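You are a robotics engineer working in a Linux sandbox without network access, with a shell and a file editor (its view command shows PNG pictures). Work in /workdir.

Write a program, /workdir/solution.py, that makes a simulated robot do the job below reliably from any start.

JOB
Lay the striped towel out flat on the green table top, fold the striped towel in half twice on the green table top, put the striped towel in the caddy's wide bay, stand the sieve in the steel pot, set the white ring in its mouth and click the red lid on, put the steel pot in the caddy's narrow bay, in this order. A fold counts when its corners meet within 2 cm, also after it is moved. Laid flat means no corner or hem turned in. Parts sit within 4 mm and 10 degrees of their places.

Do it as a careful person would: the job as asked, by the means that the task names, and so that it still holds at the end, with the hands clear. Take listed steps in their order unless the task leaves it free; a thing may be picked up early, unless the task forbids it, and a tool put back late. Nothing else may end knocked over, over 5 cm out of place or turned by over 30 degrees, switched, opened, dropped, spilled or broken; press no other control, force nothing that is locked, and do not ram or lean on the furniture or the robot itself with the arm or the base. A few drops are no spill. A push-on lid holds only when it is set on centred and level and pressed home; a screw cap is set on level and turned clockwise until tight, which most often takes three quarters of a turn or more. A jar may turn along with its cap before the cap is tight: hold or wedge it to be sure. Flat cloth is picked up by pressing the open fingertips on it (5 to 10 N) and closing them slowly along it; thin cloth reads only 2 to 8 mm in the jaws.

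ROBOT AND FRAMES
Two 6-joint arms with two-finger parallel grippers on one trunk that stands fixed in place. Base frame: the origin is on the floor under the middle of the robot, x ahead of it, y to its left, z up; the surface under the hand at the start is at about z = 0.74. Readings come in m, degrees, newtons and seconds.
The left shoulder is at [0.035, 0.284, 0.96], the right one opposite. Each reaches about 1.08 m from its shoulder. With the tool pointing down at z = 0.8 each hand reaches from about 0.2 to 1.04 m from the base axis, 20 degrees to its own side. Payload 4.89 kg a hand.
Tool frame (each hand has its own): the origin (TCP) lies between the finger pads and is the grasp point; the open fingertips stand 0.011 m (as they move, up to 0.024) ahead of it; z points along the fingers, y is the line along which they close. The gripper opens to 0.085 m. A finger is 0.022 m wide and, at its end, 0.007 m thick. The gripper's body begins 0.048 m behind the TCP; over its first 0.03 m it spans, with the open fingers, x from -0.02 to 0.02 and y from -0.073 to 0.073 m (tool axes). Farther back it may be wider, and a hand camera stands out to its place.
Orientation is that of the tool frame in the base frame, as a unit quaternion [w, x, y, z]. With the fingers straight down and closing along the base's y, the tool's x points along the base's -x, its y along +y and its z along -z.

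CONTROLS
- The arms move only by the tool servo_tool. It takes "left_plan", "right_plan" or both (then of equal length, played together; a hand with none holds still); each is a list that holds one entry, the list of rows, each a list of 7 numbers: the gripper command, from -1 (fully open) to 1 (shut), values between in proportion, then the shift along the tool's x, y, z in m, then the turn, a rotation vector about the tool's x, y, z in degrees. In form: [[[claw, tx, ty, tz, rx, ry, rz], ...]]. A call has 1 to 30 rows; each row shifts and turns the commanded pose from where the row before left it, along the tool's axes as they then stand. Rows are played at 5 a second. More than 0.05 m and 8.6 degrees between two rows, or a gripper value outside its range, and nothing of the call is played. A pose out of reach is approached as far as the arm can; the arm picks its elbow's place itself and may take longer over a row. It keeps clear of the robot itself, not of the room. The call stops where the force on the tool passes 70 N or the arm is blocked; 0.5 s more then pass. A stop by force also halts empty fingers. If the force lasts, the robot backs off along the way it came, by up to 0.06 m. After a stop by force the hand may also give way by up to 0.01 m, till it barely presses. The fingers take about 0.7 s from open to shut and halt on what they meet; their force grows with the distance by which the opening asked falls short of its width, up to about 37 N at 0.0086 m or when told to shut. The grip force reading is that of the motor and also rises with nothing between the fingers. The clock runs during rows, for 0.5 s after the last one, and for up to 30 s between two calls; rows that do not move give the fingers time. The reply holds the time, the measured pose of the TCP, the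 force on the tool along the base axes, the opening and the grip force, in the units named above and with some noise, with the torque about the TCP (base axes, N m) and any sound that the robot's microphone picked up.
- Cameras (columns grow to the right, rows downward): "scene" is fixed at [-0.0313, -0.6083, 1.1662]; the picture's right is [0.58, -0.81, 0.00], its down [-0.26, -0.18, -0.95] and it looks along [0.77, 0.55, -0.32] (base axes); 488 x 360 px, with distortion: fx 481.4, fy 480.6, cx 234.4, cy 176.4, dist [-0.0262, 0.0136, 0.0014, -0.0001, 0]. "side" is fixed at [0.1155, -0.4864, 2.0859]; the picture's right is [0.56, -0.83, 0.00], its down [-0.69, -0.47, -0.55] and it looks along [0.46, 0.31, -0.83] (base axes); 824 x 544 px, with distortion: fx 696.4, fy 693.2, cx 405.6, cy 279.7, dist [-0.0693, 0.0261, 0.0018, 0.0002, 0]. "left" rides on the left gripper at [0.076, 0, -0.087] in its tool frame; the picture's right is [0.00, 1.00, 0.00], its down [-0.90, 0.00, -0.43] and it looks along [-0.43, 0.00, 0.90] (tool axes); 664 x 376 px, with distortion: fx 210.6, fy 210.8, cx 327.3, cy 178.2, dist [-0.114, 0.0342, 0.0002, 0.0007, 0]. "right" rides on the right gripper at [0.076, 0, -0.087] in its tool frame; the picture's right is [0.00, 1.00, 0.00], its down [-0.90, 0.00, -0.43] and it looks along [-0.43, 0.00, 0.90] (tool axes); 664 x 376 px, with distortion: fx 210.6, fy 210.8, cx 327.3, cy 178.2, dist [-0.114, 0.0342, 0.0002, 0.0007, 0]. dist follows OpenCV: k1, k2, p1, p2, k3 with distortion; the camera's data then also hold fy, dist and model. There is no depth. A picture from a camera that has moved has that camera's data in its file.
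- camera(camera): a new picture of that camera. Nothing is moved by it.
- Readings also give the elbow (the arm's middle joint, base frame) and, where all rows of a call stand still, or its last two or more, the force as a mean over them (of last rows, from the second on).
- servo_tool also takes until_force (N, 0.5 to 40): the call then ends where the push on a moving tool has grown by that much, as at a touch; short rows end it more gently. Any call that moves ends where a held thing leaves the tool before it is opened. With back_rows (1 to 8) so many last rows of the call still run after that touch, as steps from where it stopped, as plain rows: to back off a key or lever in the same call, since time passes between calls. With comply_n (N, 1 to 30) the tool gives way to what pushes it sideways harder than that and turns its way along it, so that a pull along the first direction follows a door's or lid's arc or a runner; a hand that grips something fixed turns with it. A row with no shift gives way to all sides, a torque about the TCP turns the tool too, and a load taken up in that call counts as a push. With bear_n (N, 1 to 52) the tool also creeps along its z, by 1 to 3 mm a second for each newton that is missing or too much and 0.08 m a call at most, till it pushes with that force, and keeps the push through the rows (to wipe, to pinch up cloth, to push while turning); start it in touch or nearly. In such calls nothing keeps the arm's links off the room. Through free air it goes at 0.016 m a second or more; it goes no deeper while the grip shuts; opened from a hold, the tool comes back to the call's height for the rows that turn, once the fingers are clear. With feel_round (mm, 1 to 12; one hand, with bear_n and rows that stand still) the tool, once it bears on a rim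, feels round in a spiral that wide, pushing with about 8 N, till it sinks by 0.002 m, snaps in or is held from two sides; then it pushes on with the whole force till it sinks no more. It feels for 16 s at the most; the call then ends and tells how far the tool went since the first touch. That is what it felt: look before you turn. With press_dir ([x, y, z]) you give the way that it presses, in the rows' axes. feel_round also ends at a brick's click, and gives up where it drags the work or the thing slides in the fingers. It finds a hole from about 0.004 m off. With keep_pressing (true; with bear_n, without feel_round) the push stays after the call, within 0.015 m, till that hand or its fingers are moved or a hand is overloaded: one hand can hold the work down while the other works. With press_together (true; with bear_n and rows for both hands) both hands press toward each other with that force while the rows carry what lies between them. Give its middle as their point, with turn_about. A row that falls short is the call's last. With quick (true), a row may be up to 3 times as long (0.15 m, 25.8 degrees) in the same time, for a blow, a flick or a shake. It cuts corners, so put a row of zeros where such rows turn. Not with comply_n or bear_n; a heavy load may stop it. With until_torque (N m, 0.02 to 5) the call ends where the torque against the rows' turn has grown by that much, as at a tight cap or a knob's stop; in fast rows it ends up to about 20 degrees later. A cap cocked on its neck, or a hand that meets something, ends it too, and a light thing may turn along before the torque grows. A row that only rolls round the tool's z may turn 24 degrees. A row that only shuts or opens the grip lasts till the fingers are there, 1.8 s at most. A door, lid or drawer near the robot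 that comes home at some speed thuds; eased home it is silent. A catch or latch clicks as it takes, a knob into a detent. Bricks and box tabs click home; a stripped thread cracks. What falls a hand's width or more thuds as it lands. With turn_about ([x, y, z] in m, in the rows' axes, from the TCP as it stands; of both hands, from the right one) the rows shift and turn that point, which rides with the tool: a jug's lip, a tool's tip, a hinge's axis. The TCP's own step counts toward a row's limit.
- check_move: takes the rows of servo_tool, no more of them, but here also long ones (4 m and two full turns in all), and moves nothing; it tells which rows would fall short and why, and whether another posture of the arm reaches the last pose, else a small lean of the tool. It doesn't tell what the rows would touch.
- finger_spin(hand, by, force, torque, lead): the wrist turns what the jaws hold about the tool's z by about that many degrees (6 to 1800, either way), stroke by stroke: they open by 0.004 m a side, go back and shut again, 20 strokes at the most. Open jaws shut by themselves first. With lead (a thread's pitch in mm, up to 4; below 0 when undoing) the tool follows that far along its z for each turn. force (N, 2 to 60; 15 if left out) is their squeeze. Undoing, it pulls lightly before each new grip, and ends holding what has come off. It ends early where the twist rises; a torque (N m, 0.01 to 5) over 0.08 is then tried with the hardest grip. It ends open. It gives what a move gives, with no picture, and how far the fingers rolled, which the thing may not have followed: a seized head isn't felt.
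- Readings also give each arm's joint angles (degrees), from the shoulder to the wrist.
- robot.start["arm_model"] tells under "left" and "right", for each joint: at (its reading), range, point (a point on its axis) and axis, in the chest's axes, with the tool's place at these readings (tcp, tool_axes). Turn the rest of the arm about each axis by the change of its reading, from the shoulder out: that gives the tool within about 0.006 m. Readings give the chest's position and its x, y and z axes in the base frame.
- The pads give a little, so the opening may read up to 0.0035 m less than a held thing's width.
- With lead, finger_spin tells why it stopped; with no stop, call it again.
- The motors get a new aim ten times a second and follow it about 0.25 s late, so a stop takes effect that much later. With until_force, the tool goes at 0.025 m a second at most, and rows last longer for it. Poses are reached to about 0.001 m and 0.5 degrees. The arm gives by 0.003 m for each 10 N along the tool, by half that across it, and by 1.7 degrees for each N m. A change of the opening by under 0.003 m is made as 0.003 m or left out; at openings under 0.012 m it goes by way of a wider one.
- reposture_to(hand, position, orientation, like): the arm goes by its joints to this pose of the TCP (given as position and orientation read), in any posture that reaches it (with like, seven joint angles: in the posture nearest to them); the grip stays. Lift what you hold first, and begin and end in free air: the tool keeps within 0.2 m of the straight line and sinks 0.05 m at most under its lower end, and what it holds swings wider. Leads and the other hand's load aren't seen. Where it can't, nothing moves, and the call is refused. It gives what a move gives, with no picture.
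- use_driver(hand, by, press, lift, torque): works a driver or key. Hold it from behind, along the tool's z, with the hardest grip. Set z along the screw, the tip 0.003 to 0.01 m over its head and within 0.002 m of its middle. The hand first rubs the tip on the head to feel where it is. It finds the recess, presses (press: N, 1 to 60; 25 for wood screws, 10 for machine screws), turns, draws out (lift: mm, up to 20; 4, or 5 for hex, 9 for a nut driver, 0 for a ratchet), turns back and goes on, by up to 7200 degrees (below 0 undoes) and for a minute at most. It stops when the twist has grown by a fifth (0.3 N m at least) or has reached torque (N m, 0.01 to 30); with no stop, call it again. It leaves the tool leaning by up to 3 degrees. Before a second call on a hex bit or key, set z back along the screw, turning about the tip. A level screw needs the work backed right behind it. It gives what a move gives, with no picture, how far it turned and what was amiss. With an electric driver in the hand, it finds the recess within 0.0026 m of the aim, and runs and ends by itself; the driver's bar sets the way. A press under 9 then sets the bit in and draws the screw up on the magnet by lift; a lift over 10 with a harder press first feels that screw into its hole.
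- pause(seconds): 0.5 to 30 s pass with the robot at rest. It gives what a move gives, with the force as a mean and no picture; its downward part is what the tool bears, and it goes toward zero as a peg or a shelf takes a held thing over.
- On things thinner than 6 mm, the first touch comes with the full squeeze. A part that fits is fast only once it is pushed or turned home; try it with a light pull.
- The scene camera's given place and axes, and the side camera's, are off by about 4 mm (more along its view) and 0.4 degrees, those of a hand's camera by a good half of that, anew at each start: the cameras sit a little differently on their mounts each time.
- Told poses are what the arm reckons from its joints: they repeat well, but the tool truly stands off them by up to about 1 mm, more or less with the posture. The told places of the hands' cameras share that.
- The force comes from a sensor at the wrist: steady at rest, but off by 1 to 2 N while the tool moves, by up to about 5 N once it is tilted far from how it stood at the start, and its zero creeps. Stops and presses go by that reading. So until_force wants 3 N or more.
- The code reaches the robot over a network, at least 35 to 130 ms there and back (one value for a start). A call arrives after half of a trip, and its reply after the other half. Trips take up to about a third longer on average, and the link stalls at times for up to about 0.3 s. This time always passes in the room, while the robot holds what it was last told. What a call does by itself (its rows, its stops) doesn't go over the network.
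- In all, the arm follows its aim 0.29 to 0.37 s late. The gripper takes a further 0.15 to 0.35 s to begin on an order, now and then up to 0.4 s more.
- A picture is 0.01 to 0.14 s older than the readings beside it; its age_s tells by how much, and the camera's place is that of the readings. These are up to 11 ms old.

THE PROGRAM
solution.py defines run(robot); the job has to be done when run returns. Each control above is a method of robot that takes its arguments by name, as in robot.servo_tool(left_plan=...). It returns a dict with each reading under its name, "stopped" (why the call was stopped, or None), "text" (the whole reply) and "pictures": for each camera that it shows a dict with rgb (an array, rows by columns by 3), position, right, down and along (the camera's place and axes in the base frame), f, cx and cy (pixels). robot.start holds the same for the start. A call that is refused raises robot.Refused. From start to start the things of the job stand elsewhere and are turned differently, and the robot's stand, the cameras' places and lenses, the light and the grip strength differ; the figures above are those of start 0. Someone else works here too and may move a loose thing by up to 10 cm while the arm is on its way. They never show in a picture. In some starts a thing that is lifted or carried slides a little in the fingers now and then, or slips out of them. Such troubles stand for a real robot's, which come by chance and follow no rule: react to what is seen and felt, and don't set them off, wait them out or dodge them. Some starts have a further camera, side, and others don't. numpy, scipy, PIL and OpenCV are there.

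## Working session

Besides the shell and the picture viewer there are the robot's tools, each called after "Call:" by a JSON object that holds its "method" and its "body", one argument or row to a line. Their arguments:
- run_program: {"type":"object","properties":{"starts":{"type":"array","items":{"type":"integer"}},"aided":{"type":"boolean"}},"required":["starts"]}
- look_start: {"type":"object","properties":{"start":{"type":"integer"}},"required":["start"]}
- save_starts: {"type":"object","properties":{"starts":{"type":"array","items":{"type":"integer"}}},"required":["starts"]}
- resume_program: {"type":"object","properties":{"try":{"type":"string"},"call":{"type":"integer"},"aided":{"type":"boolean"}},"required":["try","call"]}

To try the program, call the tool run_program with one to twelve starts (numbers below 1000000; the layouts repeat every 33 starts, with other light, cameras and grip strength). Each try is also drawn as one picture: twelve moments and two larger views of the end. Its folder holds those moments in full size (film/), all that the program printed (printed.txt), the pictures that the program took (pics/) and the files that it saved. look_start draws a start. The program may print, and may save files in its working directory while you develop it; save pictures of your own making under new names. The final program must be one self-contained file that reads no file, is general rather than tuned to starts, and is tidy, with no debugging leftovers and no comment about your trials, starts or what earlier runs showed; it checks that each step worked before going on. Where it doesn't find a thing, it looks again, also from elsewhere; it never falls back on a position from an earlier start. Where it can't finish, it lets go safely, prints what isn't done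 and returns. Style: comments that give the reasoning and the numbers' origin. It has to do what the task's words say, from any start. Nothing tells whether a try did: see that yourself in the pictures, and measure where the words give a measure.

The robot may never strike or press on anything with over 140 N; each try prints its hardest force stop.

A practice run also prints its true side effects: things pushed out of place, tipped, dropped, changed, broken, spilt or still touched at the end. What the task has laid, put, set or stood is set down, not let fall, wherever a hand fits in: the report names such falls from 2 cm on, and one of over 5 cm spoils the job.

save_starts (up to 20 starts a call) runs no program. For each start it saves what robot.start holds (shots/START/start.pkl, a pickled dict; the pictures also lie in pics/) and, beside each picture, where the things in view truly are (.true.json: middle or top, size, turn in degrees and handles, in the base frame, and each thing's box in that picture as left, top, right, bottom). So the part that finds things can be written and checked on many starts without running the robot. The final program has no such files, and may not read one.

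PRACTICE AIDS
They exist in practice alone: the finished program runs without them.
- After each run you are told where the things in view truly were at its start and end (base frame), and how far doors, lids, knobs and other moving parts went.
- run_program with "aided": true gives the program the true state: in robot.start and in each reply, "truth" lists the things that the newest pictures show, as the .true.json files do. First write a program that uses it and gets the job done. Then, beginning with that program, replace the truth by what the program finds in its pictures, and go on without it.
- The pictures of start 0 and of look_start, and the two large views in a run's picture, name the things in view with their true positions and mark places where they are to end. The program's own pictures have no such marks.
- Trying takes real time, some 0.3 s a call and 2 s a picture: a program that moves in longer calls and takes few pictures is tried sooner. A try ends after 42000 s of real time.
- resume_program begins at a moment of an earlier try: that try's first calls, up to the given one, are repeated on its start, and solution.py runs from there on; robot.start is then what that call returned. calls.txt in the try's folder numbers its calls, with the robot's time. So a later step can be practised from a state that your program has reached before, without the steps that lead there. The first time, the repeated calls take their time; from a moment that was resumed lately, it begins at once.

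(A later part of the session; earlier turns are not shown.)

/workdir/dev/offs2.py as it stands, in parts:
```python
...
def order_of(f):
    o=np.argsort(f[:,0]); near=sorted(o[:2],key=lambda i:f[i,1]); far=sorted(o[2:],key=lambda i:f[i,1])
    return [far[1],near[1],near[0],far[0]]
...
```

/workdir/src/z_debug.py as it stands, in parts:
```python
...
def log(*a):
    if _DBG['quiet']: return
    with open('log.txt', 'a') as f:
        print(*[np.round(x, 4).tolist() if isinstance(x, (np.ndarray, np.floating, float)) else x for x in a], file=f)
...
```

View /workdir/dev/m.png

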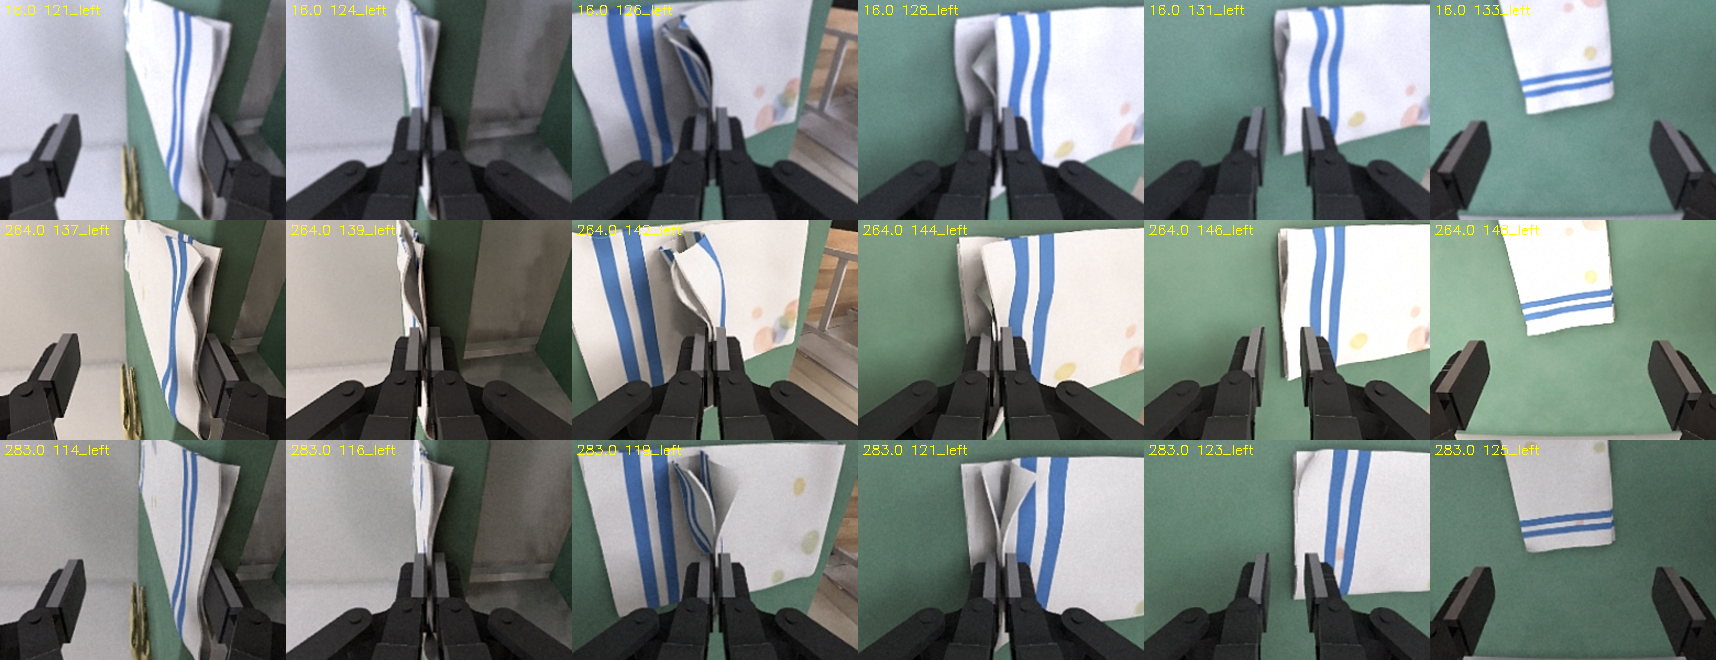

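```bash
cd /workdir; cat dev/chk.py; python3 dev/chk.py 025,026,027 2>&1 | cut -c1-170 | head -170
```

```text
import sys,re,ast; sys.path.insert(0,'dev'); from util import *
from offs2 import order_of,r
g=load_src('a_geom.py','b_move.py','c_see.py','d_towel.py','e_parts_see.py','z_debug.py'); g['log']=lambda *a:None
rows=[]
for run in sys.argv[1].split(','):
  for d in sorted(glob.glob(f'runs/{run}_start*'),key=lambda d:int(d.split('start')[-1])):
    s=d.split('start')[-1]
    pics=sorted(glob.glob(f'{d}/pics/*.png'),key=lambda f:int(os.path.basename(f).split('_')[0])); pics=[p for p in pics if not os.path.basename(p).startswith('000')]
    k=0; c=None; flips=0
    for l in open(d+'/log.txt'):
        if re.match(r'\[\d+\] cam (\w+)',l): k+=1
        m=re.match(r'\s+TRUE (\[\[.*?\]\])',l)
        if m: c=np.array(ast.literal_eval(m[1]))
        w=l.split()[0] if l.split() else ''
        if w=='FLAT': o=order_of(c); flips=0
        if w=='TRIAL': flips+=int(l.split()[1])
        if w in('STOWED','FOLD2','TURNED2'):
            bay=c[:,1].mean()<-0.05
            t=g['Towel'](g['Map'](loadpic(pics[k-1]),0.748+0.005*bay))
            if not t.found: continue
            cc=c[o][::-1] if flips%2 else c[o]
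            mx=np.linalg.norm(cc[:,None]-cc,axis=-1).max()
            if mx>0.1: continue
            f=t.frame(); sides=np.sort(np.linalg.norm(f-np.roll(f,-1,0),axis=1))
            u=t.open_end(); v=g['across'](u); sg=np.sign((cc[:,:2].mean(0)-t.centre)@v); v=v*sg
            axes=np.array([u,v]).T
            cloth,blue=[(t.view.xy[x]-t.centre)@axes for x in (t.mask,t.blue)]
            gaps=[]
            for side in (0.045,-0.045):
                e=[p[np.abs(p[:,1]-side)<0.015,0] for p in (cloth,blue)]
                gaps.append(np.percentile(e[0],99.5)-np.percentile(e[1],98)-0.025 if all(map(len,e)) else 1)
            uv=(cc[:,:2]-cc[3,:2])@axes
            rows.append((r(mx),f'{run}/{s}',w,'bay' if bay else 'tab','flip' if flips else '','u',r(uv[:3,0]),'v',r(uv[:3,1]),'z',r(cc[:,2]-.74-.005*bay),'| sides',r(sides),'misfit',r(t.misfit()),'gap',r(gaps)))
for x in sorted(rows,key=lambda x:x[0]): print(*x)
4 026/254 TURNED2 tab  u [-1, 0, -2] v [-1, -2, -1] z [1, 2, 4, 5] | sides [140, 140, 205, 211] misfit 4 gap [3, 6]
5 025/200 FOLD2 tab  u [1, -1, 0] v [-1, 1, 0] z [1, 2, 3, 6] | sides [139, 143, 211, 211] misfit 4 gap [2, 3]
5 026/250 FOLD2 tab  u [-3, -2, -1] v [1, -1, 4] z [2, 4, 4, 6] | sides [138, 140, 201, 208] misfit 9 gap [2, 3]
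5 026/254 FOLD2 tab  u [-1, 0, -2] v [-2, -2, -1] z [1, 3, 4, 6] | sides [138, 141, 206, 208] misfit 3 gap [3, 4]
6 025/200 TURNED2 tab  u [2, 0, 0] v [-3, 0, -1] z [1, 2, 3, 6] | sides [137, 141, 206, 209] misfit 4 gap [3, 1]
6 026/250 TURNED2 tab  u [-3, -2, -2] v [2, 0, 5] z [2, 3, 4, 6] | sides [138, 140, 203, 211] misfit 7 gap [1, 3]
6 026/258 TURNED2 tab  u [5, 2, 4] v [1, 2, 3] z [4, 5, 7, 8] | sides [139, 141, 207, 210] misfit 4 gap [5, 3]
6 026/263 FOLD2 tab  u [-3, -2, 0] v [-1, -2, -4] z [1, 4, 5, 6] | sides [138, 140, 210, 211] misfit 4 gap [4, 6]
6 027/271 STOWED bay  u [4, 4, 2] v [-4, -4, -2] z [1, 3, 3, 4] | sides [133, 136, 202, 203] misfit 4 gap [5, 4]
7 026/232 STOWED bay flip u [4, 5, 0] v [0, 4, 0] z [6, 10, 10, 12] | sides [134, 137, 200, 203] misfit 7 gap [5, 8]
7 026/258 FOLD2 tab  u [5, 3, 5] v [1, 2, 3] z [4, 5, 7, 9] | sides [140, 143, 208, 210] misfit 4 gap [5, 5]
7 027/268 TURNED2 tab  u [-2, 0, -1] v [-1, -2, 1] z [1, 5, 6, 8] | sides [142, 144, 211, 214] misfit 3 gap [3, 3]
7 027/271 TURNED2 tab  u [5, 3, 1] v [-2, -2, -1] z [1, 3, 4, 5] | sides [139, 141, 208, 208] misfit 4 gap [7, 6]
7 027/273 FOLD2 tab  u [6, 3, 4] v [-2, -1, -2] z [3, 3, 6, 6] | sides [139, 140, 201, 210] misfit 5 gap [4, 5]
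8 025/217 TURNED2 tab  u [1, -1, 5] v [-2, -4, -6] z [2, 3, 4, 4] | sides [139, 143, 210, 211] misfit 5 gap [5, 2]
8 026/245 STOWED tab  u [-3, -1, -2] v [-3, -1, -3] z [1, 3, 6, 8] | sides [137, 141, 208, 209] misfit 4 gap [3, 3]
8 026/263 TURNED2 tab  u [-3, -1, 1] v [0, -3, -5] z [1, 4, 5, 5] | sides [138, 140, 210, 211] misfit 3 gap [3, 3]
8 027/268 FOLD2 tab  u [-2, 0, -1] v [-2, -3, 0] z [1, 5, 6, 8] | sides [142, 143, 211, 213] misfit 5 gap [5, 4]
8 027/271 FOLD2 tab  u [5, 2, 1] v [-3, -3, -2] z [1, 3, 4, 5] | sides [140, 141, 207, 209] misfit 5 gap [5, 6]
8 027/273 TURNED2 tab  u [7, 4, 4] v [-3, -1, -3] z [3, 3, 6, 6] | sides [139, 140, 206, 209] misfit 5 gap [5, 3]
8 027/285 FOLD2 tab  u [5, 3, 2] v [-3, -3, -1] z [1, 4, 5, 7] | sides [141, 141, 203, 210] misfit 5 gap [2, 5]
8 027/285 TURNED2 tab  u [4, 2, 1] v [-3, -2, 0] z [1, 4, 5, 7] | sides [139, 141, 204, 208] misfit 4 gap [3, 3]
9 025/200 FOLD2 tab  u [5, 1, 9] v [-2, -2, -3] z [1, 2, 2, 5] | sides [142, 142, 212, 213] misfit 7 gap [4, 3]
9 025/200 TURNED2 tab  u [8, 3, 9] v [-3, -2, -2] z [1, 2, 3, 5] | sides [139, 140, 209, 211] misfit 6 gap [7, 3]
9 025/217 FOLD2 tab  u [-3, -5, 3] v [2, -2, -6] z [3, 4, 4, 5] | sides [137, 140, 206, 212] misfit 4 gap [1, 4]
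9 025/218 STOWED bay  u [-4, -4, 4] v [-2, -5, -2] z [1, 3, 5, 5] | sides [134, 137, 203, 210] misfit 5 gap [4, 0]
9 025/219 TURNED2 tab  u [2, -2, 1] v [-1, 0, -7] z [1, 5, 8, 6] | sides [140, 142, 208, 210] misfit 4 gap [3, 3]
9 026/232 STOWED tab flip u [-2, 0, 4] v [8, 4, 5] z [2, 3, 4, 6] | sides [136, 139, 209, 209] misfit 3 gap [3, 2]
9 026/250 STOWED tab  u [7, 7, 0] v [-1, -2, 4] z [2, 6, 4, 7] | sides [141, 143, 208, 213] misfit 6 gap [9, 5]
9 026/254 STOWED tab  u [3, 7, 1] v [-2, -5, -4] z [1, 2, 4, 4] | sides [138, 138, 206, 206] misfit 6 gap [7, 7]
9 026/256 STOWED tab  u [-4, -4, -1] v [-3, -1, 0] z [1, 5, 8, 9] | sides [137, 141, 212, 212] misfit 3 gap [1, 2]
9 026/258 STOWED tab  u [7, 8, 7] v [-1, 0, 1] z [4, 6, 9, 10] | sides [138, 143, 207, 212] misfit 3 gap [7, 5]
9 027/16 FOLD2 tab  u [3, 0, 4] v [-2, -3, -3] z [1, 3, 9, 9] | sides [140, 143, 208, 212] misfit 5 gap [6, 7]
9 027/16 TURNED2 tab  u [4, 0, 4] v [-2, -2, -3] z [1, 3, 9, 9] | sides [141, 141, 209, 210] misfit 4 gap [5, 5]
9 027/16 STOWED bay  u [4, 3, 6] v [-3, -4, -3] z [1, 3, 10, 9] | sides [133, 136, 200, 203] misfit 4 gap [5, 1]
9 027/267 FOLD2 tab  u [6, 1, 3] v [-1, -2, 1] z [2, 5, 7, 9] | sides [139, 140, 206, 210] misfit 4 gap [4, 5]
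9 027/267 TURNED2 tab  u [6, 1, 3] v [-1, -2, 1] z [2, 5, 7, 9] | sides [140, 140, 206, 206] misfit 3 gap [5, 5]
9 027/267 STOWED bay  u [6, 5, 6] v [-2, -3, 1] z [2, 5, 7, 8] | sides [134, 134, 201, 204] misfit 2 gap [5, 3]
9 027/268 STOWED bay  u [-1, 2, 1] v [-5, -4, -1] z [1, 5, 6, 8] | sides [134, 139, 201, 207] misfit 4 gap [3, 0]
9 027/285 STOWED bay  u [4, 3, 2] v [-4, -2, 0] z [1, 3, 5, 8] | sides [133, 139, 202, 202] misfit 5 gap [3, 1]
10 026/245 FOLD2 tab  u [-7, -5, -2] v [-3, -2, -3] z [1, 3, 6, 8] | sides [137, 141, 208, 211] misfit 4 gap [2, 4]
10 026/260 STOWED tab flip u [0, -1, 2] v [8, 6, -1] z [1, 5, 6, 7] | sides [140, 141, 203, 209] misfit 4 gap [5, 3]
10 026/263 STOWED tab  u [-2, 2, 2] v [0, -5, -7] z [1, 5, 7, 6] | sides [139, 141, 209, 210] misfit 4 gap [5, 3]
10 027/273 STOWED bay  u [9, 7, 6] v [-4, -2, -4] z [3, 4, 7, 6] | sides [133, 139, 204, 204] misfit 5 gap [7, 5]
11 025/203 FOLD2 tab  u [-7, -10, 1] v [2, -2, -2] z [1, 3, 1, 8] | sides [138, 142, 211, 211] misfit 4 gap [4, 3]
11 025/217 TURNED2 tab  u [6, 2, 8] v [-3, 2, -6] z [3, 3, 3, 5] | sides [139, 144, 205, 210] misfit 7 gap [9, 3]
11 026/232 FOLD2 tab  u [7, 10, -1] v [-3, 0, 1] z [9, 11, 12, 13] | sides [138, 141, 206, 207] misfit 3 gap [5, 8]
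11 026/245 TURNED2 tab  u [-8, -6, -2] v [-4, -2, -3] z [1, 3, 6, 8] | sides [137, 141, 212, 212] misfit 4 gap [1, 3]
11 026/245 STOWED tab flip u [3, 5, 4] v [8, 1, 1] z [1, 2, 6, 8] | sides [139, 142, 205, 211] misfit 5 gap [7, 7]
11 026/250 STOWED bay flip u [3, 7, 1] v [0, -5, 4] z [1, 6, 3, 6] | sides [136, 141, 205, 206] misfit 6 gap [5, 3]
11 026/254 STOWED tab flip u [-1, 2, 5] v [7, 0, -2] z [3, 4, 5, 8] | sides [137, 140, 204, 208] misfit 5 gap [5, 3]
11 026/255 FOLD2 tab  u [-5, -7, 1] v [-2, -6, -1] z [1, 3, 5, 9] | sides [138, 143, 210, 211] misfit 4 gap [4, 5]
11 026/260 STOWED bay flip u [1, 1, 4] v [7, 7, -2] z [1, 6, 6, 7] | sides [135, 140, 200, 207] misfit 5 gap [6, 2]
11 026/261 FOLD2 tab  u [7, 6, 2] v [-3, -3, 0] z [2, 4, 9, 10] | sides [137, 139, 205, 205] misfit 3 gap [5, 2]
11 026/261 TURNED2 tab  u [7, 6, 1] v [-3, -4, 0] z [2, 4, 9, 10] | sides [137, 138, 203, 206] misfit 4 gap [5, 3]
11 026/263 STOWED tab flip u [1, 8, 6] v [5, -2, -2] z [4, 4, 5, 11] | sides [138, 138, 205, 208] misfit 6 gap [9, 9]
11 027/275 STOWED bay  u [5, 7, -3] v [-3, -2, -1] z [1, 3, 7, 9] | sides [137, 139, 204, 204] misfit 7 gap [7, 5]
12 025/198 STOWED bay  u [-6, -4, 0] v [2, 4, -1] z [1, 6, 6, 11] | sides [132, 136, 201, 204] misfit 4 gap [1, 1]
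12 025/203 TURNED2 tab  u [-7, -10, 2] v [2, -2, -2] z [1, 3, 2, 7] | sides [134, 136, 208, 208] misfit 3 gap [3, 1]
12 025/215 FOLD2 tab  u [3, -1, -1] v [-7, 1, -2] z [1, 4, 5, 11] | sides [138, 139, 205, 207] misfit 3 gap [2, 3]
12 025/215 TURNED2 tab  u [4, 0, 0] v [-7, 0, -3] z [1, 4, 5, 10] | sides [138, 142, 209, 210] misfit 4 gap [5, 5]
12 025/217 TURNED2 tab  u [4, 2, 8] v [-4, -6, -9] z [2, 3, 4, 3] | sides [139, 141, 211, 212] misfit 6 gap [8, 2]
12 025/217 TURNED2 tab  u [4, 2, 8] v [-4, -6, -9] z [2, 3, 4, 3] | sides [138, 141, 210, 212] misfit 7 gap [8, 2]
12 025/217 TURNED2 tab  u [8, 3, 10] v [-5, 1, -7] z [3, 3, 3, 5] | sides [139, 144, 206, 210] misfit 7 gap [10, 3]
12 025/217 TURNED2 tab  u [8, 3, 10] v [-5, 2, -7] z [3, 3, 4, 5] | sides [137, 142, 205, 207] misfit 10 gap [9, 1]
12 025/219 FOLD2 tab  u [0, -5, 1] v [-1, 0, -8] z [1, 8, 11, 9] | sides [139, 141, 206, 211] misfit 4 gap [3, 2]
12 026/232 TURNED2 tab  u [7, 10, -2] v [0, 1, 1] z [7, 10, 12, 12] | sides [138, 142, 208, 210] misfit 3 gap [9, 11]
12 026/255 TURNED2 tab  u [-5, -7, 1] v [-2, -7, -1] z [1, 3, 5, 10] | sides [138, 142, 212, 212] misfit 5 gap [1, 3]
12 026/256 TURNED2 tab  u [-8, -7, -1] v [-3, -2, -1] z [1, 5, 8, 10] | sides [137, 141, 211, 214] misfit 5 gap [3, 3]
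12 027/275 TURNED2 tab  u [5, 1, -5] v [-3, 0, -2] z [2, 4, 9, 9] | sides [139, 139, 207, 208] misfit 4 gap [5, 5]
12 027/277 FOLD2 tab  u [6, 2, 8] v [-3, -2, -1] z [1, 3, 8, 11] | sides [142, 143, 207, 216] misfit 11 gap [3, 4]
13 025/217 FOLD2 tab  u [2, -2, 6] v [1, 7, -4] z [3, 4, 5, 5] | sides [137, 141, 202, 211] misfit 6 gap [6, 4]
13 025/219 STOWED bay  u [10, 5, 3] v [0, 0, -7] z [2, 8, 10, 8] | sides [138, 139, 206, 207] misfit 5 gap [11, 11]
13 026/233 FOLD2 tab  u [-4, -5, 5] v [0, -3, -8] z [2, 4, 2, 5] | sides [138, 139, 207, 210] misfit 4 gap [4, 5]
13 026/233 TURNED2 tab  u [-4, -5, 6] v [1, -2, -7] z [2, 3, 2, 5] | sides [138, 138, 210, 213] misfit 7 gap [7, 3]
13 026/250 STOWED tab flip u [-3, -3, 2] v [8, 10, -2] z [4, 6, 4, 7] | sides [141, 149, 207, 211] misfit 5 gap [5, 7]
13 026/254 STOWED bay flip u [7, 11, 6] v [1, -6, -5] z [1, 3, 4, 7] | sides [134, 134, 200, 203] misfit 10 gap [11, 10]
13 026/256 FOLD2 tab  u [-8, -7, -1] v [-4, -3, -1] z [1, 6, 9, 11] | sides [138, 140, 210, 211] misfit 5 gap [4, 4]
13 026/256 STOWED tab flip u [7, 8, 3] v [7, 6, 3] z [1, 2, 4, 9] | sides [137, 140, 207, 212] misfit 4 gap [9, 8]
13 026/259 STOWED tab  u [-2, 3, 4] v [1, 0, -7] z [1, 6, 9, 12] | sides [137, 137, 204, 206] misfit 4 gap [7, 5]
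13 026/261 STOWED tab flip u [-10, -7, -1] v [8, 9, -1] z [1, 2, 3, 5] | sides [137, 142, 209, 213] misfit 8 gap [3, 3]
13 027/22 FOLD2 tab  u [-9, -8, 0] v [-3, -3, -7] z [1, 2, 9, 11] | sides [139, 140, 208, 211] misfit 3 gap [4, 5]
13 027/22 STOWED bay  u [-7, -4, 0] v [-3, -3, -6] z [1, 3, 9, 11] | sides [135, 139, 208, 211] misfit 5 gap [3, 1]
14 025/217 STOWED tab  u [-9, -11, 0] v [-10, -4, -2] z [-73, -71, -77, -70] | sides [116, 129, 140, 144] misfit 4 gap [1000, 1000]
14 026/255 STOWED tab  u [5, 4, 6] v [-1, -10, -6] z [1, 3, 9, 12] | sides [136, 140, 205, 206] misfit 4 gap [7, 5]
14 026/258 STOWED tab flip u [-6, 0, 2] v [9, 6, -1] z [2, 2, 8, 10] | sides [139, 143, 209, 215] misfit 5 gap [5, 4]
14 027/22 TURNED2 tab  u [-9, -8, 0] v [-2, -2, -6] z [1, 2, 9, 11] | sides [139, 140, 211, 214] misfit 3 gap [1, 1]
15 025/218 TURNED2 tab  u [-14, -15, -1] v [1, -2, -1] z [2, 3, 3, 5] | sides [136, 139, 211, 212] misfit 3 gap [1, 0]
15 025/219 TURNED2 tab  u [-6, -12, 0] v [1, 6, -2] z [1, 2, 1, 8] | sides [139, 142, 213, 214] misfit 3 gap [1, 3]
15 026/255 STOWED bay flip u [-5, 1, 5] v [0, -11, -8] z [1, 2, 8, 10] | sides [132, 136, 205, 208] misfit 5 gap [3, 1]
15 026/258 STOWED bay flip u [14, 15, 12] v [-1, -2, -1] z [5, 6, 9, 9] | sides [136, 139, 205, 210] misfit 6 gap [15, 11]
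15 026/261 STOWED tab  u [12, 11, 2] v [-4, -5, 0] z [2, 4, 9, 10] | sides [138, 139, 206, 209] misfit 6 gap [11, 7]
15 026/263 STOWED bay flip u [12, 13, 7] v [3, -3, -1] z [3, 4, 5, 11] | sides [131, 135, 204, 204] misfit 5 gap [13, 11]
16 025/205 TURNED2 tab  u [-8, -11, 5] v [1, -2, -3] z [1, 3, 1, 3] | sides [139, 140, 214, 215] misfit 6 gap [5, 1]
16 025/208 STOWED bay  u [5, -2, -4] v [3, 7, 2] z [9, 6, 7, 20] | sides [138, 142, 206, 209] misfit 11 gap [13, 11]
16 025/218 TURNED2 tab  u [-14, -12, 2] v [0, -4, -1] z [1, 2, 3, 5] | sides [136, 140, 212, 212] misfit 3 gap [3, 1]
16 025/218 FOLD2 tab  u [-16, -15, -2] v [3, -1, -1] z [2, 3, 4, 5] | sides [137, 142, 215, 215] misfit 5 gap [3, 5]
16 025/219 FOLD2 tab  u [-7, -13, -1] v [2, 6, -1] z [1, 2, 1, 8] | sides [137, 142, 206, 210] misfit 3 gap [2, 4]
16 026/232 STOWED tab  u [16, 15, 0] v [-2, 1, 0] z [8, 11, 8, 10] | sides [137, 140, 212, 215] misfit 5 gap [19, 19]
16 026/233 STOWED tab  u [4, 7, 10] v [1, -7, -12] z [3, 3, 4, 4] | sides [138, 138, 203, 209] misfit 8 gap [11, 5]
16 026/245 STOWED bay flip u [12, 11, 7] v [7, 1, 1] z [1, 3, 8, 9] | sides [132, 142, 206, 206] misfit 9 gap [13, 12]
16 026/255 STOWED tab flip u [5, 10, 2] v [7, -4, -7] z [1, 2, 9, 10] | sides [134, 146, 204, 210] misfit 8 gap [10, 11]
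16 026/260 FOLD2 tab  u [1, -1, 0] v [-1, -1, 0] z [1, 3, 5, 17] | sides [137, 142, 207, 213] misfit 9 gap [3, 4]
16 026/260 TURNED2 tab  u [1, -1, -1] v [1, 0, 1] z [1, 3, 5, 17] | sides [137, 143, 207, 210] misfit 3 gap [1, 3]
16 026/260 STOWED tab  u [9, 7, 0] v [-2, -2, 1] z [1, 3, 7, 14] | sides [137, 141, 205, 209] misfit 4 gap [9, 9]
16 026/261 STOWED bay flip u [15, 14, 7] v [1, -1, 5] z [2, 4, 7, 8] | sides [136, 140, 204, 207] misfit 7 gap [15, 11]
17 025/205 FOLD2 tab  u [-8, -11, 6] v [1, -2, -3] z [1, 3, 1, 3] | sides [136, 140, 206, 210] misfit 5 gap [1, 3]
17 025/211 FOLD2 tab  u [0, -5, 6] v [3, 5, -8] z [1, 2, 2, 3] | sides [140, 140, 204, 213] misfit 5 gap [2, 3]
17 025/211 STOWED bay  u [11, 0, 8] v [5, 2, -12] z [1, 3, 5, 4] | sides [142, 143, 203, 208] misfit 12 gap [10, 13]
17 025/213 STOWED tab  u [-10, -17, -4] v [1, -1, -3] z [1, 3, 1, 5] | sides [138, 141, 208, 215] misfit 3 gap [-1, 2]
17 025/213 FOLD2 tab  u [-16, -14, -3] v [1, -4, -2] z [1, 2, 1, 2] | sides [139, 141, 208, 217] misfit 3 gap [1, 4]
17 025/218 FOLD2 tab  u [-14, -13, 2] v [0, -3, -2] z [1, 2, 2, 5] | sides [139, 142, 208, 216] misfit 3 gap [2, 5]
17 026/259 FOLD2 tab  u [-10, -2, 2] v [2, 0, -9] z [1, 4, 8, 12] | sides [139, 139, 207, 213] misfit 3 gap [1, 4]
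17 026/259 TURNED2 tab  u [-10, -2, 2] v [2, 0, -8] z [1, 4, 8, 12] | sides [138, 140, 212, 212] misfit 4 gap [3, 3]
17 027/275 FOLD2 tab  u [6, 3, -7] v [-3, 1, -2] z [2, 4, 12, 12] | sides [139, 140, 206, 207] misfit 4 gap [2, 4]
18 025/198 TURNED2 tab  u [-14, -13, -3] v [2, 3, -1] z [1, 7, 4, 12] | sides [137, 139, 210, 212] misfit 3 gap [1, 1]
18 025/200 STOWED bay  u [16, 12, 2] v [-1, 0, 0] z [1, 2, 4, 10] | sides [135, 135, 190, 207] misfit 12 gap [13, 5]
18 025/205 STOWED bay  u [2, -10, 7] v [-3, -2, -5] z [13, 11, 14, 16] | sides [137, 144, 197, 199] misfit 7 gap [5, 2]
18 025/211 TURNED2 tab  u [1, -4, 7] v [4, 7, -7] z [1, 2, 2, 3] | sides [141, 141, 212, 214] misfit 8 gap [7, 3]
18 025/211 TURNED2 tab  u [-2, -6, 4] v [3, 0, -14] z [1, 3, 4, 3] | sides [139, 143, 213, 213] misfit 3 gap [5, 4]
18 025/213 TURNED2 tab  u [-10, -18, -5] v [0, -3, -3] z [1, 3, 1, 2] | sides [136, 139, 206, 213] misfit 3 gap [-1, 1]
18 025/215 STOWED bay  u [15, 10, 4] v [-4, 1, -2] z [1, 6, 6, 11] | sides [137, 139, 208, 212] misfit 11 gap [15, 19]
18 025/219 STOWED bay  u [11, -6, 2] v [1, 5, -1] z [1, 2, 3, 6] | sides [140, 144, 185, 205] misfit 7 gap [8, 1]
18 026/256 STOWED bay flip u [16, 16, 7] v [5, 5, 2] z [1, 3, 5, 7] | sides [134, 134, 203, 210] misfit 8 gap [15, 15]
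18 027/264 STOWED bay  u [4, 4, 3] v [-5, -2, -7] z [1, 2, 5, 18] | sides [137, 141, 207, 209] misfit 4 gap [5, 2]
19 025/208 TURNED2 tab  u [-7, -14, -5] v [2, 5, 0] z [8, 5, 7, 17] | sides [140, 143, 210, 212] misfit 4 gap [2, 1]
19 025/211 FOLD2 tab  u [-4, -7, 3] v [3, 0, -14] z [1, 3, 4, 3] | sides [138, 141, 205, 214] misfit 4 gap [1, 4]
19 026/233 STOWED tab flip u [4, 13, 6] v [5, -12, -6] z [1, 3, 4, 5] | sides [135, 141, 202, 212] misfit 10 gap [15, 7]
19 026/259 STOWED tab flip u [10, 13, 9] v [5, -2, 1] z [1, 2, 5, 16] | sides [135, 138, 201, 207] misfit 5 gap [9, 5]
19 027/264 FOLD2 tab  u [2, 0, 2] v [-4, -1, -11] z [1, 2, 4, 19] | sides [139, 140, 210, 212] misfit 3 gap [4, 4]
20 025/198 FOLD2 tab  u [-15, -13, -3] v [3, 2, 0] z [1, 10, 7, 15] | sides [138, 139, 205, 209] misfit 4 gap [-2, 3]
20 025/208 FOLD2 tab  u [-8, -15, -4] v [4, 6, -3] z [6, 4, 5, 15] | sides [138, 140, 201, 208] misfit 6 gap [1, 4]
20 025/212 FOLD2 tab  u [-10, -9, 3] v [1, 2, -14] z [1, 3, 3, 2] | sides [134, 142, 204, 218] misfit 18 gap [3, 4]
20 025/213 FOLD2 tab  u [-12, -20, -6] v [1, -1, -1] z [1, 3, 1, 2] | sides [137, 142, 204, 215] misfit 4 gap [-3, 0]
20 026/259 STOWED bay flip u [10, 13, 9] v [4, -2, 1] z [1, 1, 4, 16] | sides [130, 137, 200, 205] misfit 5 gap [9, 5]
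20 027/264 TURNED2 tab  u [2, 1, 2] v [-3, -1, -11] z [1, 2, 4, 20] | sides [138, 141, 206, 211] misfit 3 gap [0, 3]
21 025/200 FOLD2 tab  u [-7, -7, 10] v [2, 5, -7] z [1, 3, 1, 3] | sides [141, 141, 213, 213] misfit 10 gap [9, 3]
21 025/200 TURNED2 tab  u [-7, -7, 10] v [1, 5, -8] z [1, 3, 1, 3] | sides [137, 139, 212, 216] misfit 11 gap [11, 5]
21 026/233 STOWED bay flip u [5, 13, 6] v [5, -12, -6] z [1, 10, 8, 7] | sides [133, 140, 202, 206] misfit 8 gap [12, 10]
22 025/215 FOLD2 tab  u [2, 8, -10] v [3, -16, -7] z [10, 2, 3, 10] | sides [139, 140, 204, 207] misfit 5 gap [2, 5]
22 025/215 TURNED2 tab  u [3, 10, -9] v [3, -17, -7] z [10, 2, 2, 10] | sides [140, 143, 211, 213] misfit 6 gap [10, 8]
22 027/16 FOLD2 tab  u [2, 3, 0] v [-1, -3, -14] z [1, 3, 5, 22] | sides [139, 143, 211, 218] misfit 4 gap [7, 6]
22 027/283 FOLD2 tab  u [13, 10, 12] v [-1, -3, 1] z [1, 3, 4, 19] | sides [141, 142, 207, 211] misfit 5 gap [5, 5]
22 027/283 TURNED2 tab  u [13, 10, 11] v [0, -2, 2] z [1, 3, 4, 19] | sides [140, 142, 208, 208] misfit 5 gap [5, 3]
23 025/212 FOLD2 tab  u [0, -11, 3] v [2, 6, -12] z [1, 3, 7, 3] | sides [134, 146, 200, 219] misfit 19 gap [1, 2]
23 027/283 STOWED bay  u [14, 14, 14] v [-2, -3, -1] z [1, 3, 4, 19] | sides [137, 140, 206, 209] misfit 7 gap [5, 1]
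24 025/200 STOWED bay  u [20, 1, 15] v [-3, 6, -13] z [1, 11, 7, 13] | sides [133, 140, 197, 208] misfit 15 gap [19, 21]
24 027/282 FOLD2 tab  u [1, -1, 3] v [0, -2, -23] z [2, 7, 5, 12] | sides [135, 143, 201, 211] misfit 7 gap [3, 5]
24 027/282 TURNED2 tab  u [1, 0, 3] v [1, -1, -22] z [2, 7, 5, 13] | sides [136, 142, 203, 209] misfit 4 gap [3, 5]
25 025/211 STOWED bay  u [15, -7, 6] v [3, 9, -5] z [1, 10, 6, 17] | sides [136, 142, 202, 211] misfit 11 gap [17, 21]
26 027/282 STOWED bay  u [7, 6, 10] v [1, 0, -22] z [2, 9, 7, 17] | sides [135, 139, 201, 205] misfit 10 gap [7, 8]
29 025/203 STOWED bay  u [18, -9, 5] v [-14, -5, -3] z [1, 3, 7, 12] | sides [134, 137, 193, 198] misfit 10 gap [16, 15]
30 025/203 FOLD2 tab  u [-12, -19, 10] v [1, 5, -3] z [1, 3, 1, 1] | sides [141, 142, 213, 217] misfit 9 gap [5, 4]
31 025/215 STOWED bay  u [17, 18, -12] v [5, -11, -5] z [13, 3, 4, 22] | sides [135, 146, 210, 215] misfit 9 gap [19, 25]
49 025/212 FOLD2 tab  u [1, -7, -35] v [1, 1, -32] z [1, 3, 4, 15] | sides [139, 141, 209, 209] misfit 3 gap [1, 3]
51 025/212 TURNED2 tab  u [2, -6, -36] v [0, 1, -33] z [1, 3, 4, 13] | sides [141, 141, 208, 211] misfit 3 gap [3, 3]
52 025/212 STOWED bay  u [13, 0, -30] v [4, 4, -25] z [1, 3, 5, 25] | sides [135, 141, 208, 208] misfit 12 gap [13, 13]
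66 025/217 STOWED bay  u [-48, 8, 9] v [-43, -10, -10] z [1, 4, 6, 3] | sides [133, 140, 198, 206] misfit 5 gap [7, 5]
```

```bash
cd /workdir; cat > dev/f2b.py <<'E'
# f2b.py RUNS: fold 2, inner corner relative to top corner at each picture
import sys,glob,re,numpy as np,ast
sys.path.insert(0,'dev'); from offs2 import order_of,r
for run in sys.argv[1].split(','):
  for d in sorted(glob.glob(f'runs/{run}_start*'),key=lambda d:int(d.split('start')[-1])):
    on=False;k=-1
    for l in open(d+'/log.txt'):
        m=re.match(r'\s+TRUE (\[\[.*?\]\])',l)
        if m: last=np.array(ast.literal_eval(m[1]))
        if l.startswith('FLAT'): k+=1; o=order_of(last); z=r(last[o][:,2]-.74)
        if l.strip()=='TURNED': on=True; tr=[]
        if not on: continue
        if l.startswith('edge'): tr=[]
        if l.startswith('release'): lean=float(l.split()[-1])
        if m: tr.append(last[o])
        if l.startswith('FOLD2'):
            on=False
            if len(tr)<5: continue
            print(f"{d[5:]}.{k} flatz {z} lean {lean:.0f}",' '.join(str(r(t[2]-t[3])) for t in tr[1:-1]),'| top',r(tr[-1][3]-tr[-1][0]),'in',r(tr[-1][2]-tr[-1][0]))
E
python3 dev/f2b.py 025,026,027
```

```text
025_start198.0 flatz [2, 1, 1, 2] lean -21 [5, 5, 17] [8, 12, -11] [4, 6, -11] [-3, 0, -8] | top [14, 5, 14] in [11, 5, 6]
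025_start200.0 flatz [3, 1, 1, 14] lean -21 [-8, 10, 7] [17, 20, -11] [20, 13, -9] [9, 9, -2] | top [7, 3, 2] in [16, 12, 0]
025_start200.1 flatz [1, 3, 1, 6] lean -22 [4, 4, 11] [8, 28, -26] [1, 5, -12] [0, 0, -3] | top [-1, -1, 5] in [-1, -1, 2]
025_start200.2 flatz [1, 8, 2, 10] lean -20 [-5, 1, 3] [26, 4, -8] [8, 2, 2] [8, 4, -3] | top [-5, -3, 4] in [3, 1, 1]
025_start203.0 flatz [14, 4, 1, 14] lean -20 [-8, 2, 1] [5, 4, 7] [3, 3, 6] [9, 5, 0] | top [12, 3, 0] in [21, 8, 0]
025_start203.1 flatz [2, 10, 1, 3] lean -20 [0, 0, 7] [2, 0, -2] [5, 1, -9] [1, 2, -7] | top [7, 3, 7] in [8, 5, 0]
025_start205.0 flatz [2, 1, 1, 9] lean -21 [-3, 3, 5] [14, 10, 5] [4, 1, 1] [5, 4, -2] | top [8, 2, 2] in [13, 6, 0]
025_start208.0 flatz [12, 1, 1, 2] lean -20 [11, 6, 22] [9, 20, -21] [2, 8, -21] [-4, 2, -10] | top [7, 5, 9] in [3, 7, -1]
025_start211.0 flatz [8, 1, 1, 16] lean -21 [-5, 10, 0] [5, 13, 4] [0, 10, 6] [5, 9, -1] | top [0, 3, 2] in [5, 12, 1]
025_start211.1 flatz [15, 5, 8, 18] lean -20 [-3, 15, -3] [-6, 12, -1] [0, 16, -3] [1, 14, 1] | top [3, 4, 2] in [4, 18, 3]
025_start212.0 flatz [9, 2, 6, 19] lean -20 [4, 11, -2] [-2, -1, 9] [0, 8, 7] [2, 12, 4] | top [0, 2, 2] in [2, 14, 6]
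025_start212.1 flatz [4, 4, 4, 8] lean -20 [-1, 12, 3] [-3, 11, -7] [-2, 12, -4] [1, 14, 1] | top [10, 3, 1] in [11, 17, 2]
025_start212.2 flatz [5, 9, 1, 1] lean -19 [16, 15, 26] [3, 29, -28] [-34, 29, -19] [-40, 26, -11] | top [-1, 1, 14] in [-41, 27, 3]
025_start213.0 flatz [1, 1, 1, 4] lean -19 [12, 5, 11] [4, 7, -19] [-1, 5, -19] [-6, 0, -1] | top [12, 3, 1] in [6, 3, 0]
025_start213.1 flatz [1, 1, 4, 4] lean -19 [3, 4, 2] [11, 12, -15] [-5, 3, -4] [-3, 2, -1] | top [16, 4, 1] in [13, 6, 0]
025_start215.0 flatz [2, 1, 1, 2] lean -21 [3, 2, 8] [11, 20, -18] [6, 6, -19] [-1, 2, -6] | top [-2, -7, 10] in [-3, -5, 4]
025_start215.2 flatz [17, 5, 1, 13] lean -20 [14, 14, 5] [-18, 3, -10] [-15, 6, -10] [-11, 6, -7] | top [-2, 3, 0] in [-13, 9, -7]
025_start217.0 flatz [16, 2, 1, 19] lean -10 [1, 5, -1] [-4, 3, -3] [1, 6, -6] [2, 6, -1] | top [3, 2, 2] in [5, 8, 1]
025_start217.1 flatz [6, 1, 1, 11] lean -11 [0, 4, 1] [1, 1, -2] [5, 3, 3] [5, 5, 0] | top [-2, 1, 2] in [3, 6, 2]
025_start218.0 flatz [3, 1, 1, 9] lean -19 [0, 1, 5] [9, 8, -9] [4, 2, -6] [2, 2, -3] | top [14, 2, 4] in [16, 4, 1]
025_start218.1 flatz [14, 1, 3, 2] lean -18 [3, -1, 1] [-1, -2, -13] [11, 3, -13] [-2, 1, -1] | top [15, 5, 3] in [13, 6, 2]
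025_start219.0 flatz [1, 1, 1, 1] lean -22 [7, 3, 14] [11, 14, -19] [4, 5, -14] [-1, 1, -7] | top [7, 3, 7] in [6, 4, 0]
025_start219.1 flatz [5, 1, 1, 13] lean -21 [-2, 8, -2] [3, 11, -7] [-3, 5, 1] [0, 8, 2] | top [0, -1, 8] in [0, 7, 10]
026_start232.1 flatz [17, 1, 3, 10] lean -23 [2, 1, 3] [3, 1, -1] [-2, -1, -6] [-1, -1, -1] | top [-7, -4, 4] in [-8, -5, 3]
026_start233.0 flatz [18, 1, 1, 18] lean -21 [-6, 8, 3] [12, 17, -11] [5, 11, -1] [4, 9, -3] | top [4, 1, 3] in [8, 10, 0]
026_start245.0 flatz [1, 1, 8, 1] lean -21 [5, 3, 2] [-2, 2, -5] [-2, 4, -7] [-2, 3, -2] | top [7, -2, 7] in [5, 1, 5]
026_start250.0 flatz [7, 1, 1, 9] lean -11 [5, -2, 7] [38, 25, -36] [25, 1, -27] [-1, -4, -2] | top [3, 1, 4] in [2, -3, 2]
026_start254.0 flatz [4, 1, 1, 4] lean -20 [6, 7, 14] [-1, 8, -8] [0, 4, -11] [-2, 1, -2] | top [1, -2, 5] in [-1, -1, 3]
026_start255.1 flatz [13, 6, 6, 8] lean -21 [1, 1, 1] [1, 1, -7] [5, 5, -8] [1, 1, -4] | top [5, -1, 8] in [6, 0, 4]
026_start256.0 flatz [3, 1, 1, 3] lean -21 [3, 2, 7] [3, 1, -8] [3, 3, -8] [-1, 1, -2] | top [8, -3, 10] in [7, -2, 8]
026_start258.0 flatz [6, 13, 9, 12] lean -21 [-2, 1, 1] [5, -5, -7] [-1, -3, -2] [5, -2, -2] | top [-5, 0, 5] in [0, -2, 3]
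026_start259.0 flatz [1, 7, 9, 10] lean -22 [-1, 9, 3] [0, 10, -7] [-2, 9, -5] [0, 9, -4] | top [9, 4, 11] in [9, 13, 7]
026_start260.1 flatz [18, 1, 1, 1] lean -20 [3, 3, 18] [13, 24, -17] [13, 8, -20] [0, 0, -12] | top [-1, -1, 16] in [-1, -1, 4]
026_start261.0 flatz [18, 1, 5, 16] lean -21 [1, -2, 2] [11, -2, -11] [-1, -3, -3] [2, 0, -1] | top [-7, -4, 8] in [-5, -4, 7]
026_start263.0 flatz [1, 1, 1, 2] lean -21 [2, 4, 4] [5, 26, -11] [2, 7, -13] [-1, 4, -1] | top [3, 0, 5] in [2, 4, 4]
027_start16.0 flatz [1, 1, 1, 1] lean -22 [2, 1, 7] [5, 6, -8] [-2, 29, -29] [-2, 14, -17] | top [-2, -1, 21] in [-4, 13, 4]
027_start16.1 flatz [1, 1, 10, 1] lean -21 [-2, 2, 1] [1, 1, -2] [-1, 2, -3] [3, 4, 0] | top [-3, -3, 8] in [0, 1, 8]
027_start22.0 flatz [2, 1, 9, 1] lean -9 [2, 7, 2] [-4, 6, -7] [1, 7, -6] [-1, 7, -2] | top [9, -1, 10] in [8, 6, 8]
027_start264.0 flatz [3, 5, 10, 2] lean -20 [0, 4, 5] [1, 7, 0] [-7, 29, -27] [0, 11, -15] | top [-1, -4, 18] in [-1, 7, 3]
027_start267.0 flatz [6, 1, 4, 5] lean -21 [-3, -2, 2] [10, -1, -9] [1, -3, -1] [3, -1, -2] | top [-6, -2, 7] in [-3, -3, 5]
027_start268.0 flatz [6, 1, 1, 4] lean -20 [2, 0, 3] [2, -1, -7] [4, 0, -8] [-1, 0, -2] | top [2, -2, 7] in [1, -2, 5]
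027_start271.0 flatz [2, 1, 1, 8] lean -21 [1, -1, 2] [8, 3, -5] [1, -2, -2] [1, 2, -1] | top [-5, -4, 4] in [-4, -2, 3]
027_start273.0 flatz [5, 1, 8, 4] lean -20 [-2, 0, 3] [2, 1, 2] [1, 1, -1] [4, 3, 0] | top [-6, -3, 3] in [-2, 0, 3]
027_start275.0 flatz [2, 6, 9, 3] lean -22 [5, 2, 1] [-5, 0, -7] [-2, 5, -18] [-7, 1, 0] | top [-6, -4, 10] in [-13, -3, 10]
027_start277.1 flatz [1, 1, 5, 1] lean -20 [-4, -2, 7] [8, 2, -3] [7, 1, -7] [8, 2, -3] | top [-5, -4, 10] in [3, -2, 7]
027_start282.0 flatz [1, 1, 7, 3] lean -10 [-3, 24, 8] [-6, 24, -3] [-4, 25, -2] [-1, 23, -7] | top [-1, 0, 10] in [-2, 23, 3]
027_start283.0 flatz [3, 1, 1, 1] lean -11 [-4, -2, 11] [25, 3, -4] [24, 0, -8] [12, 0, -15] | top [-13, -3, 18] in [-1, -3, 3]
027_start285.0 flatz [3, 1, 1, 4] lean -22 [0, 0, 3] [20, 16, -22] [4, 2, -6] [2, 1, -2] | top [-4, -4, 6] in [-2, -3, 4]
```

```bash
cd /workdir; python3 - <<'E'
import pickle,glob,numpy as np
from scipy.spatial.transform import Rotation
np.set_printoptions(precision=4,suppress=True)
for f in sorted(glob.glob('shots/*/start.pkl'))[:8]:
    s=pickle.load(open(f,'rb'))
    for h in ('left','right'):
        w,x,y,z=s[h+'_orientation']; R=Rotation.from_quat([x,y,z,w]).as_matrix(); p=np.array(s[h+'_position']); c=s['pictures'][h]
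        print(f[6:9],h,R.T@(c['position']-p),R.T@c['along'],round(c['f'],1),round(c['cx'],1),round(c['cy'],1))
E
grep -h "^mount" runs/027*/log.txt; cat dev/t4.py | head -40; cat dev/util.py
```

```text
0/s left [ 0.0758  0.0006 -0.0874] [-0.4309  0.0006  0.9024] 210.6 327.3 178.2
0/s right [ 0.0754 -0.0012 -0.0861] [-0.4303  0.      0.9028] 210.6 327.3 178.2
1/s left [ 0.076   0.0001 -0.0871] [-0.4297  0.0027  0.903 ] 210.6 327.3 178.2
1/s right [ 0.0748 -0.0006 -0.086 ] [-0.4303  0.0013  0.9026] 210.6 327.3 178.2
10/ left [ 0.075  -0.     -0.0872] [-0.4301  0.0002  0.9028] 210.6 327.3 178.2
10/ right [ 0.0764  0.     -0.0861] [-0.4308  0.0003  0.9024] 210.6 327.3 178.2
11/ left [ 0.0753  0.0007 -0.0875] [-0.4296 -0.0008  0.903 ] 210.6 327.3 178.2
11/ right [ 0.0762 -0.0012 -0.0857] [-0.4301 -0.0007  0.9028] 210.6 327.3 178.2
12/ left [ 0.0751  0.0003 -0.0874] [-0.4298  0.0003  0.9029] 210.6 327.3 178.2
12/ right [ 0.0768 -0.0003 -0.0864] [-0.4292  0.0014  0.9032] 210.6 327.3 178.2
13/ left [ 0.075  -0.0005 -0.0872] [-0.4303 -0.0002  0.9027] 210.6 327.3 178.2
13/ right [ 0.0769  0.0003 -0.0857] [-0.4307  0.0007  0.9025] 210.6 327.3 178.2
14/ left [ 0.0753 -0.     -0.0873] [-0.4293  0.0007  0.9032] 210.6 327.3 178.2
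14/ right [ 0.0763 -0.0004 -0.086 ] [-0.4306 -0.0007  0.9026] 210.6 327.3 178.2
15/ left [ 0.0755 -0.0004 -0.0872] [-0.4295  0.0003  0.9031] 210.6 327.3 178.2
15/ right [ 0.076   0.001  -0.0858] [-0.4291  0.0008  0.9033] 210.6 327.3 178.2
mount left [0.0002, 0.0009]
mount right [-0.0016, 0.0024]
mount left [0.0019, 0.0019]
mount right [0.0, 0.0013]
mount left [0.0006, 0.0003]
mount right [-0.001, -0.0014]
mount left [0.0013, 0.001]
mount right [0.0004, 0.001]
mount left [-0.0003, -0.0017]
mount right [-0.0002, 0.0001]
mount left [0.0008, -0.0013]
mount right [-0.0011, 0.0033]
mount left [0.0017, 0.0007]
mount right [0.0009, 0.0001]
mount left [0.0011, -0.0006]
mount right [0.0009, -0.0004]
mount left [-0.0021, -0.0036]
mount right [-0.0012, -0.0009]
mount left [0.0019, 0.0029]
mount right [-0.0002, -0.0007]
mount left [-0.0007, -0.0027]
mount right [-0.0008, -0.004]
mount left [0.0016, -0.0013]
mount right [-0.0027, 0.0045]
import sys; sys.path.insert(0,'dev')
from util import *
import time
g=load_src('a_geom.py','c_see.py','e_parts_see.py'); g['log']=lambda *a:None
P={'brass sieve':'SIEVE','splash ring':'RING','washer lid':'LID','steel pot':'POT'}
t0=time.time()
for f in sorted(glob.glob('shots/*/pics/000_right.png')):
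    p=loadpic(f); d=json.load(open(f[:-4]+'.true.json')); T={x['name']:x for x in (d if isinstance(d,list) else d.get('things',d))}
    o=[]
    for n,k in P.items():
        xy=g['spot'](p,g[k]); c=T.get(n,{}).get('centre')
        o.append('  -  ' if xy is None and c is None else ' MISS' if xy is None else 'FALSE' if c is None else f'{1000*g["dist"](xy,c[:2]):5.0f}')
    c=g['Caddy'](p)
    print(f.split('/')[1],*o,np.round(p['position'],2), c.found and (c.whole,c.centre.round(3),c.narrow_side.round(2)))
print(time.time()-t0)
import json,glob,pickle,cv2,numpy as np,os
def load_src(*names):
    g={}
    for n in names: exec(compile(open('/workdir/src/'+n).read(),n,'exec'),g)
    return g
def loadpic(f):
    c=json.load(open(f[:-4]+'.json')); c={k:(np.array(v) if isinstance(v,list) else v) for k,v in c.items()}
    c['rgb']=cv2.imread(f)[:,:,::-1].copy(); return c
def tile(ims,cols):
    H=max(i.shape[0] for i in ims);W=max(i.shape[1] for i in ims); t=[]
    for i in ims: c=np.zeros((H,W,3),np.uint8); c[:i.shape[0],:i.shape[1]]=i; t.append(c)
    while len(t)%cols: t.append(np.zeros((H,W,3),np.uint8))
    return np.vstack([np.hstack(t[i:i+cols]) for i in range(0,len(t),cols)])
def edit(p,*pairs):
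    s=open(p).read()
    for a,b in pairs:
        assert s.count(a)==1,(s.count(a),a)
        s=s.replace(a,b)
    open(p,'w').write(s)
```

```bash
cd /workdir; for s in 264 16 283; do echo == $s; grep -E "^survey" runs/027_start$s/log.txt; grep -n -B6 -m1 "^TURNED$" runs/027_start$s/log.txt | cut -c1-140; done; sed -n 98,104p runs/027_start264/calls.txt
```

```text
== 264
survey 0.603 -0.108 0.468 [0.773, 0.157]
181-[100] t=165.7 +1.6 4 rows  | l [0.6924, 0.3343, 0.7662] e=[-0.6, -0.8, -1.0] F=[0.4, -0.4, 0.5] w=0.0499 | r [0.7514, -0.0023, 0.7666] e
182-[101] t=170.2 +4.5 19 rows {'bear_n': 5} | l [0.9951, 0.2378, 0.7654] e=[-1.0, -0.7, 2.3] F=[0.1, 0.6, 3.9] w=0.0499 | r [0.6698, 0.1475
183-[102] t=171.6 +1.4 3 rows  | l [0.995, 0.2378, 0.8237] e=[-0.4, -0.0, -0.2] F=[-0.2, -1.1, 0.9] w=0.0499 | r [0.6682, 0.1472, 0.8209] e=
184-[103] t=173.8 +2.2 7 rows {'quick': True} | l [0.8222, 0.1898, 1.1296] e=[-0.8, -0.2, -0.4] F=[-0.5, 0.1, 0.3] w=0.0849 | r [0.6169, -0.
185-[104] cam left
186-   TRUE [[0.638, 0.089, 0.742], [0.637, 0.094, 0.748], [1.048, 0.145, 0.742], [1.049, 0.148, 0.741]] open 0.51 top 0.751 d01,23,03,12,02
187:TURNED
== 16
survey 0.605 -0.12 0.47 [0.775, 0.145]
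159-[88] t=167.4 +2.3 7 rows {'quick': True} | l [0.8243, 0.1888, 1.1289] e=[-0.2, -1.2, -1.1] F=[0.3, 0.5, 0.2] w=0.085 | r [0.6178, -0.248
160-[89] cam left
161-   TRUE [[0.636, 0.091, 0.741], [0.637, 0.092, 0.745], [1.047, 0.152, 0.743], [1.046, 0.15, 0.741]] open 0.52 top 0.75 d01,23,03,12,02,1
162-[90] t=168.8 +1.4 2 rows {'quick': True} | l [0.8149, 0.192, 1.1592] e=[-0.1, -1.2, -0.5] F=[-0.1, -0.2, 0.4] w=0.085 | r [0.6179, -0.24
163-[91] cam left
164-   TRUE [[0.636, 0.091, 0.741], [0.637, 0.092, 0.745], [1.047, 0.152, 0.743], [1.046, 0.15, 0.741]] open 0.52 top 0.75 d01,23,03,12,02,1
165:TURNED
== 283
survey 0.657 -0.12 0.474 [0.827, 0.145]
144-[81] t=143.8 +1.2 2 rows {'quick': True} | l [0.8372, 0.2056, 1.159] e=[-0.5, 1.8, 1.3] F=[-0.6, 0.6, -0.1] w=0.0851 | r [0.6197, -0.249
145-[82] cam left
146-   TRUE [[1.095, 0.153, 0.743], [1.092, 0.154, 0.745], [0.683, 0.095, 0.747], [0.683, 0.095, 0.741]] open 0.52 top 0.748 d01,23,03,12,02
147-[83] t=145.1 +1.3 2 rows {'quick': True} | l [0.8149, 0.2072, 1.1893] e=[-0.8, 1.4, 1.8] F=[-0.5, -0.1, 0.0] w=0.0851 | r [0.6197, -0.24
148-[84] cam left
149-   TRUE [[1.095, 0.153, 0.743], [1.092, 0.154, 0.745], [0.683, 0.095, 0.747], [0.683, 0.095, 0.741]] open 0.52 top 0.748 d01,23,03,12,02
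150:TURNED
98 161.7 s camera
99 164.1 s servo_tool
100 165.7 s servo_tool
101 170.2 s servo_tool
102 171.6 s servo_tool
103 173.8 s servo_tool
104 173.9 s camera
```

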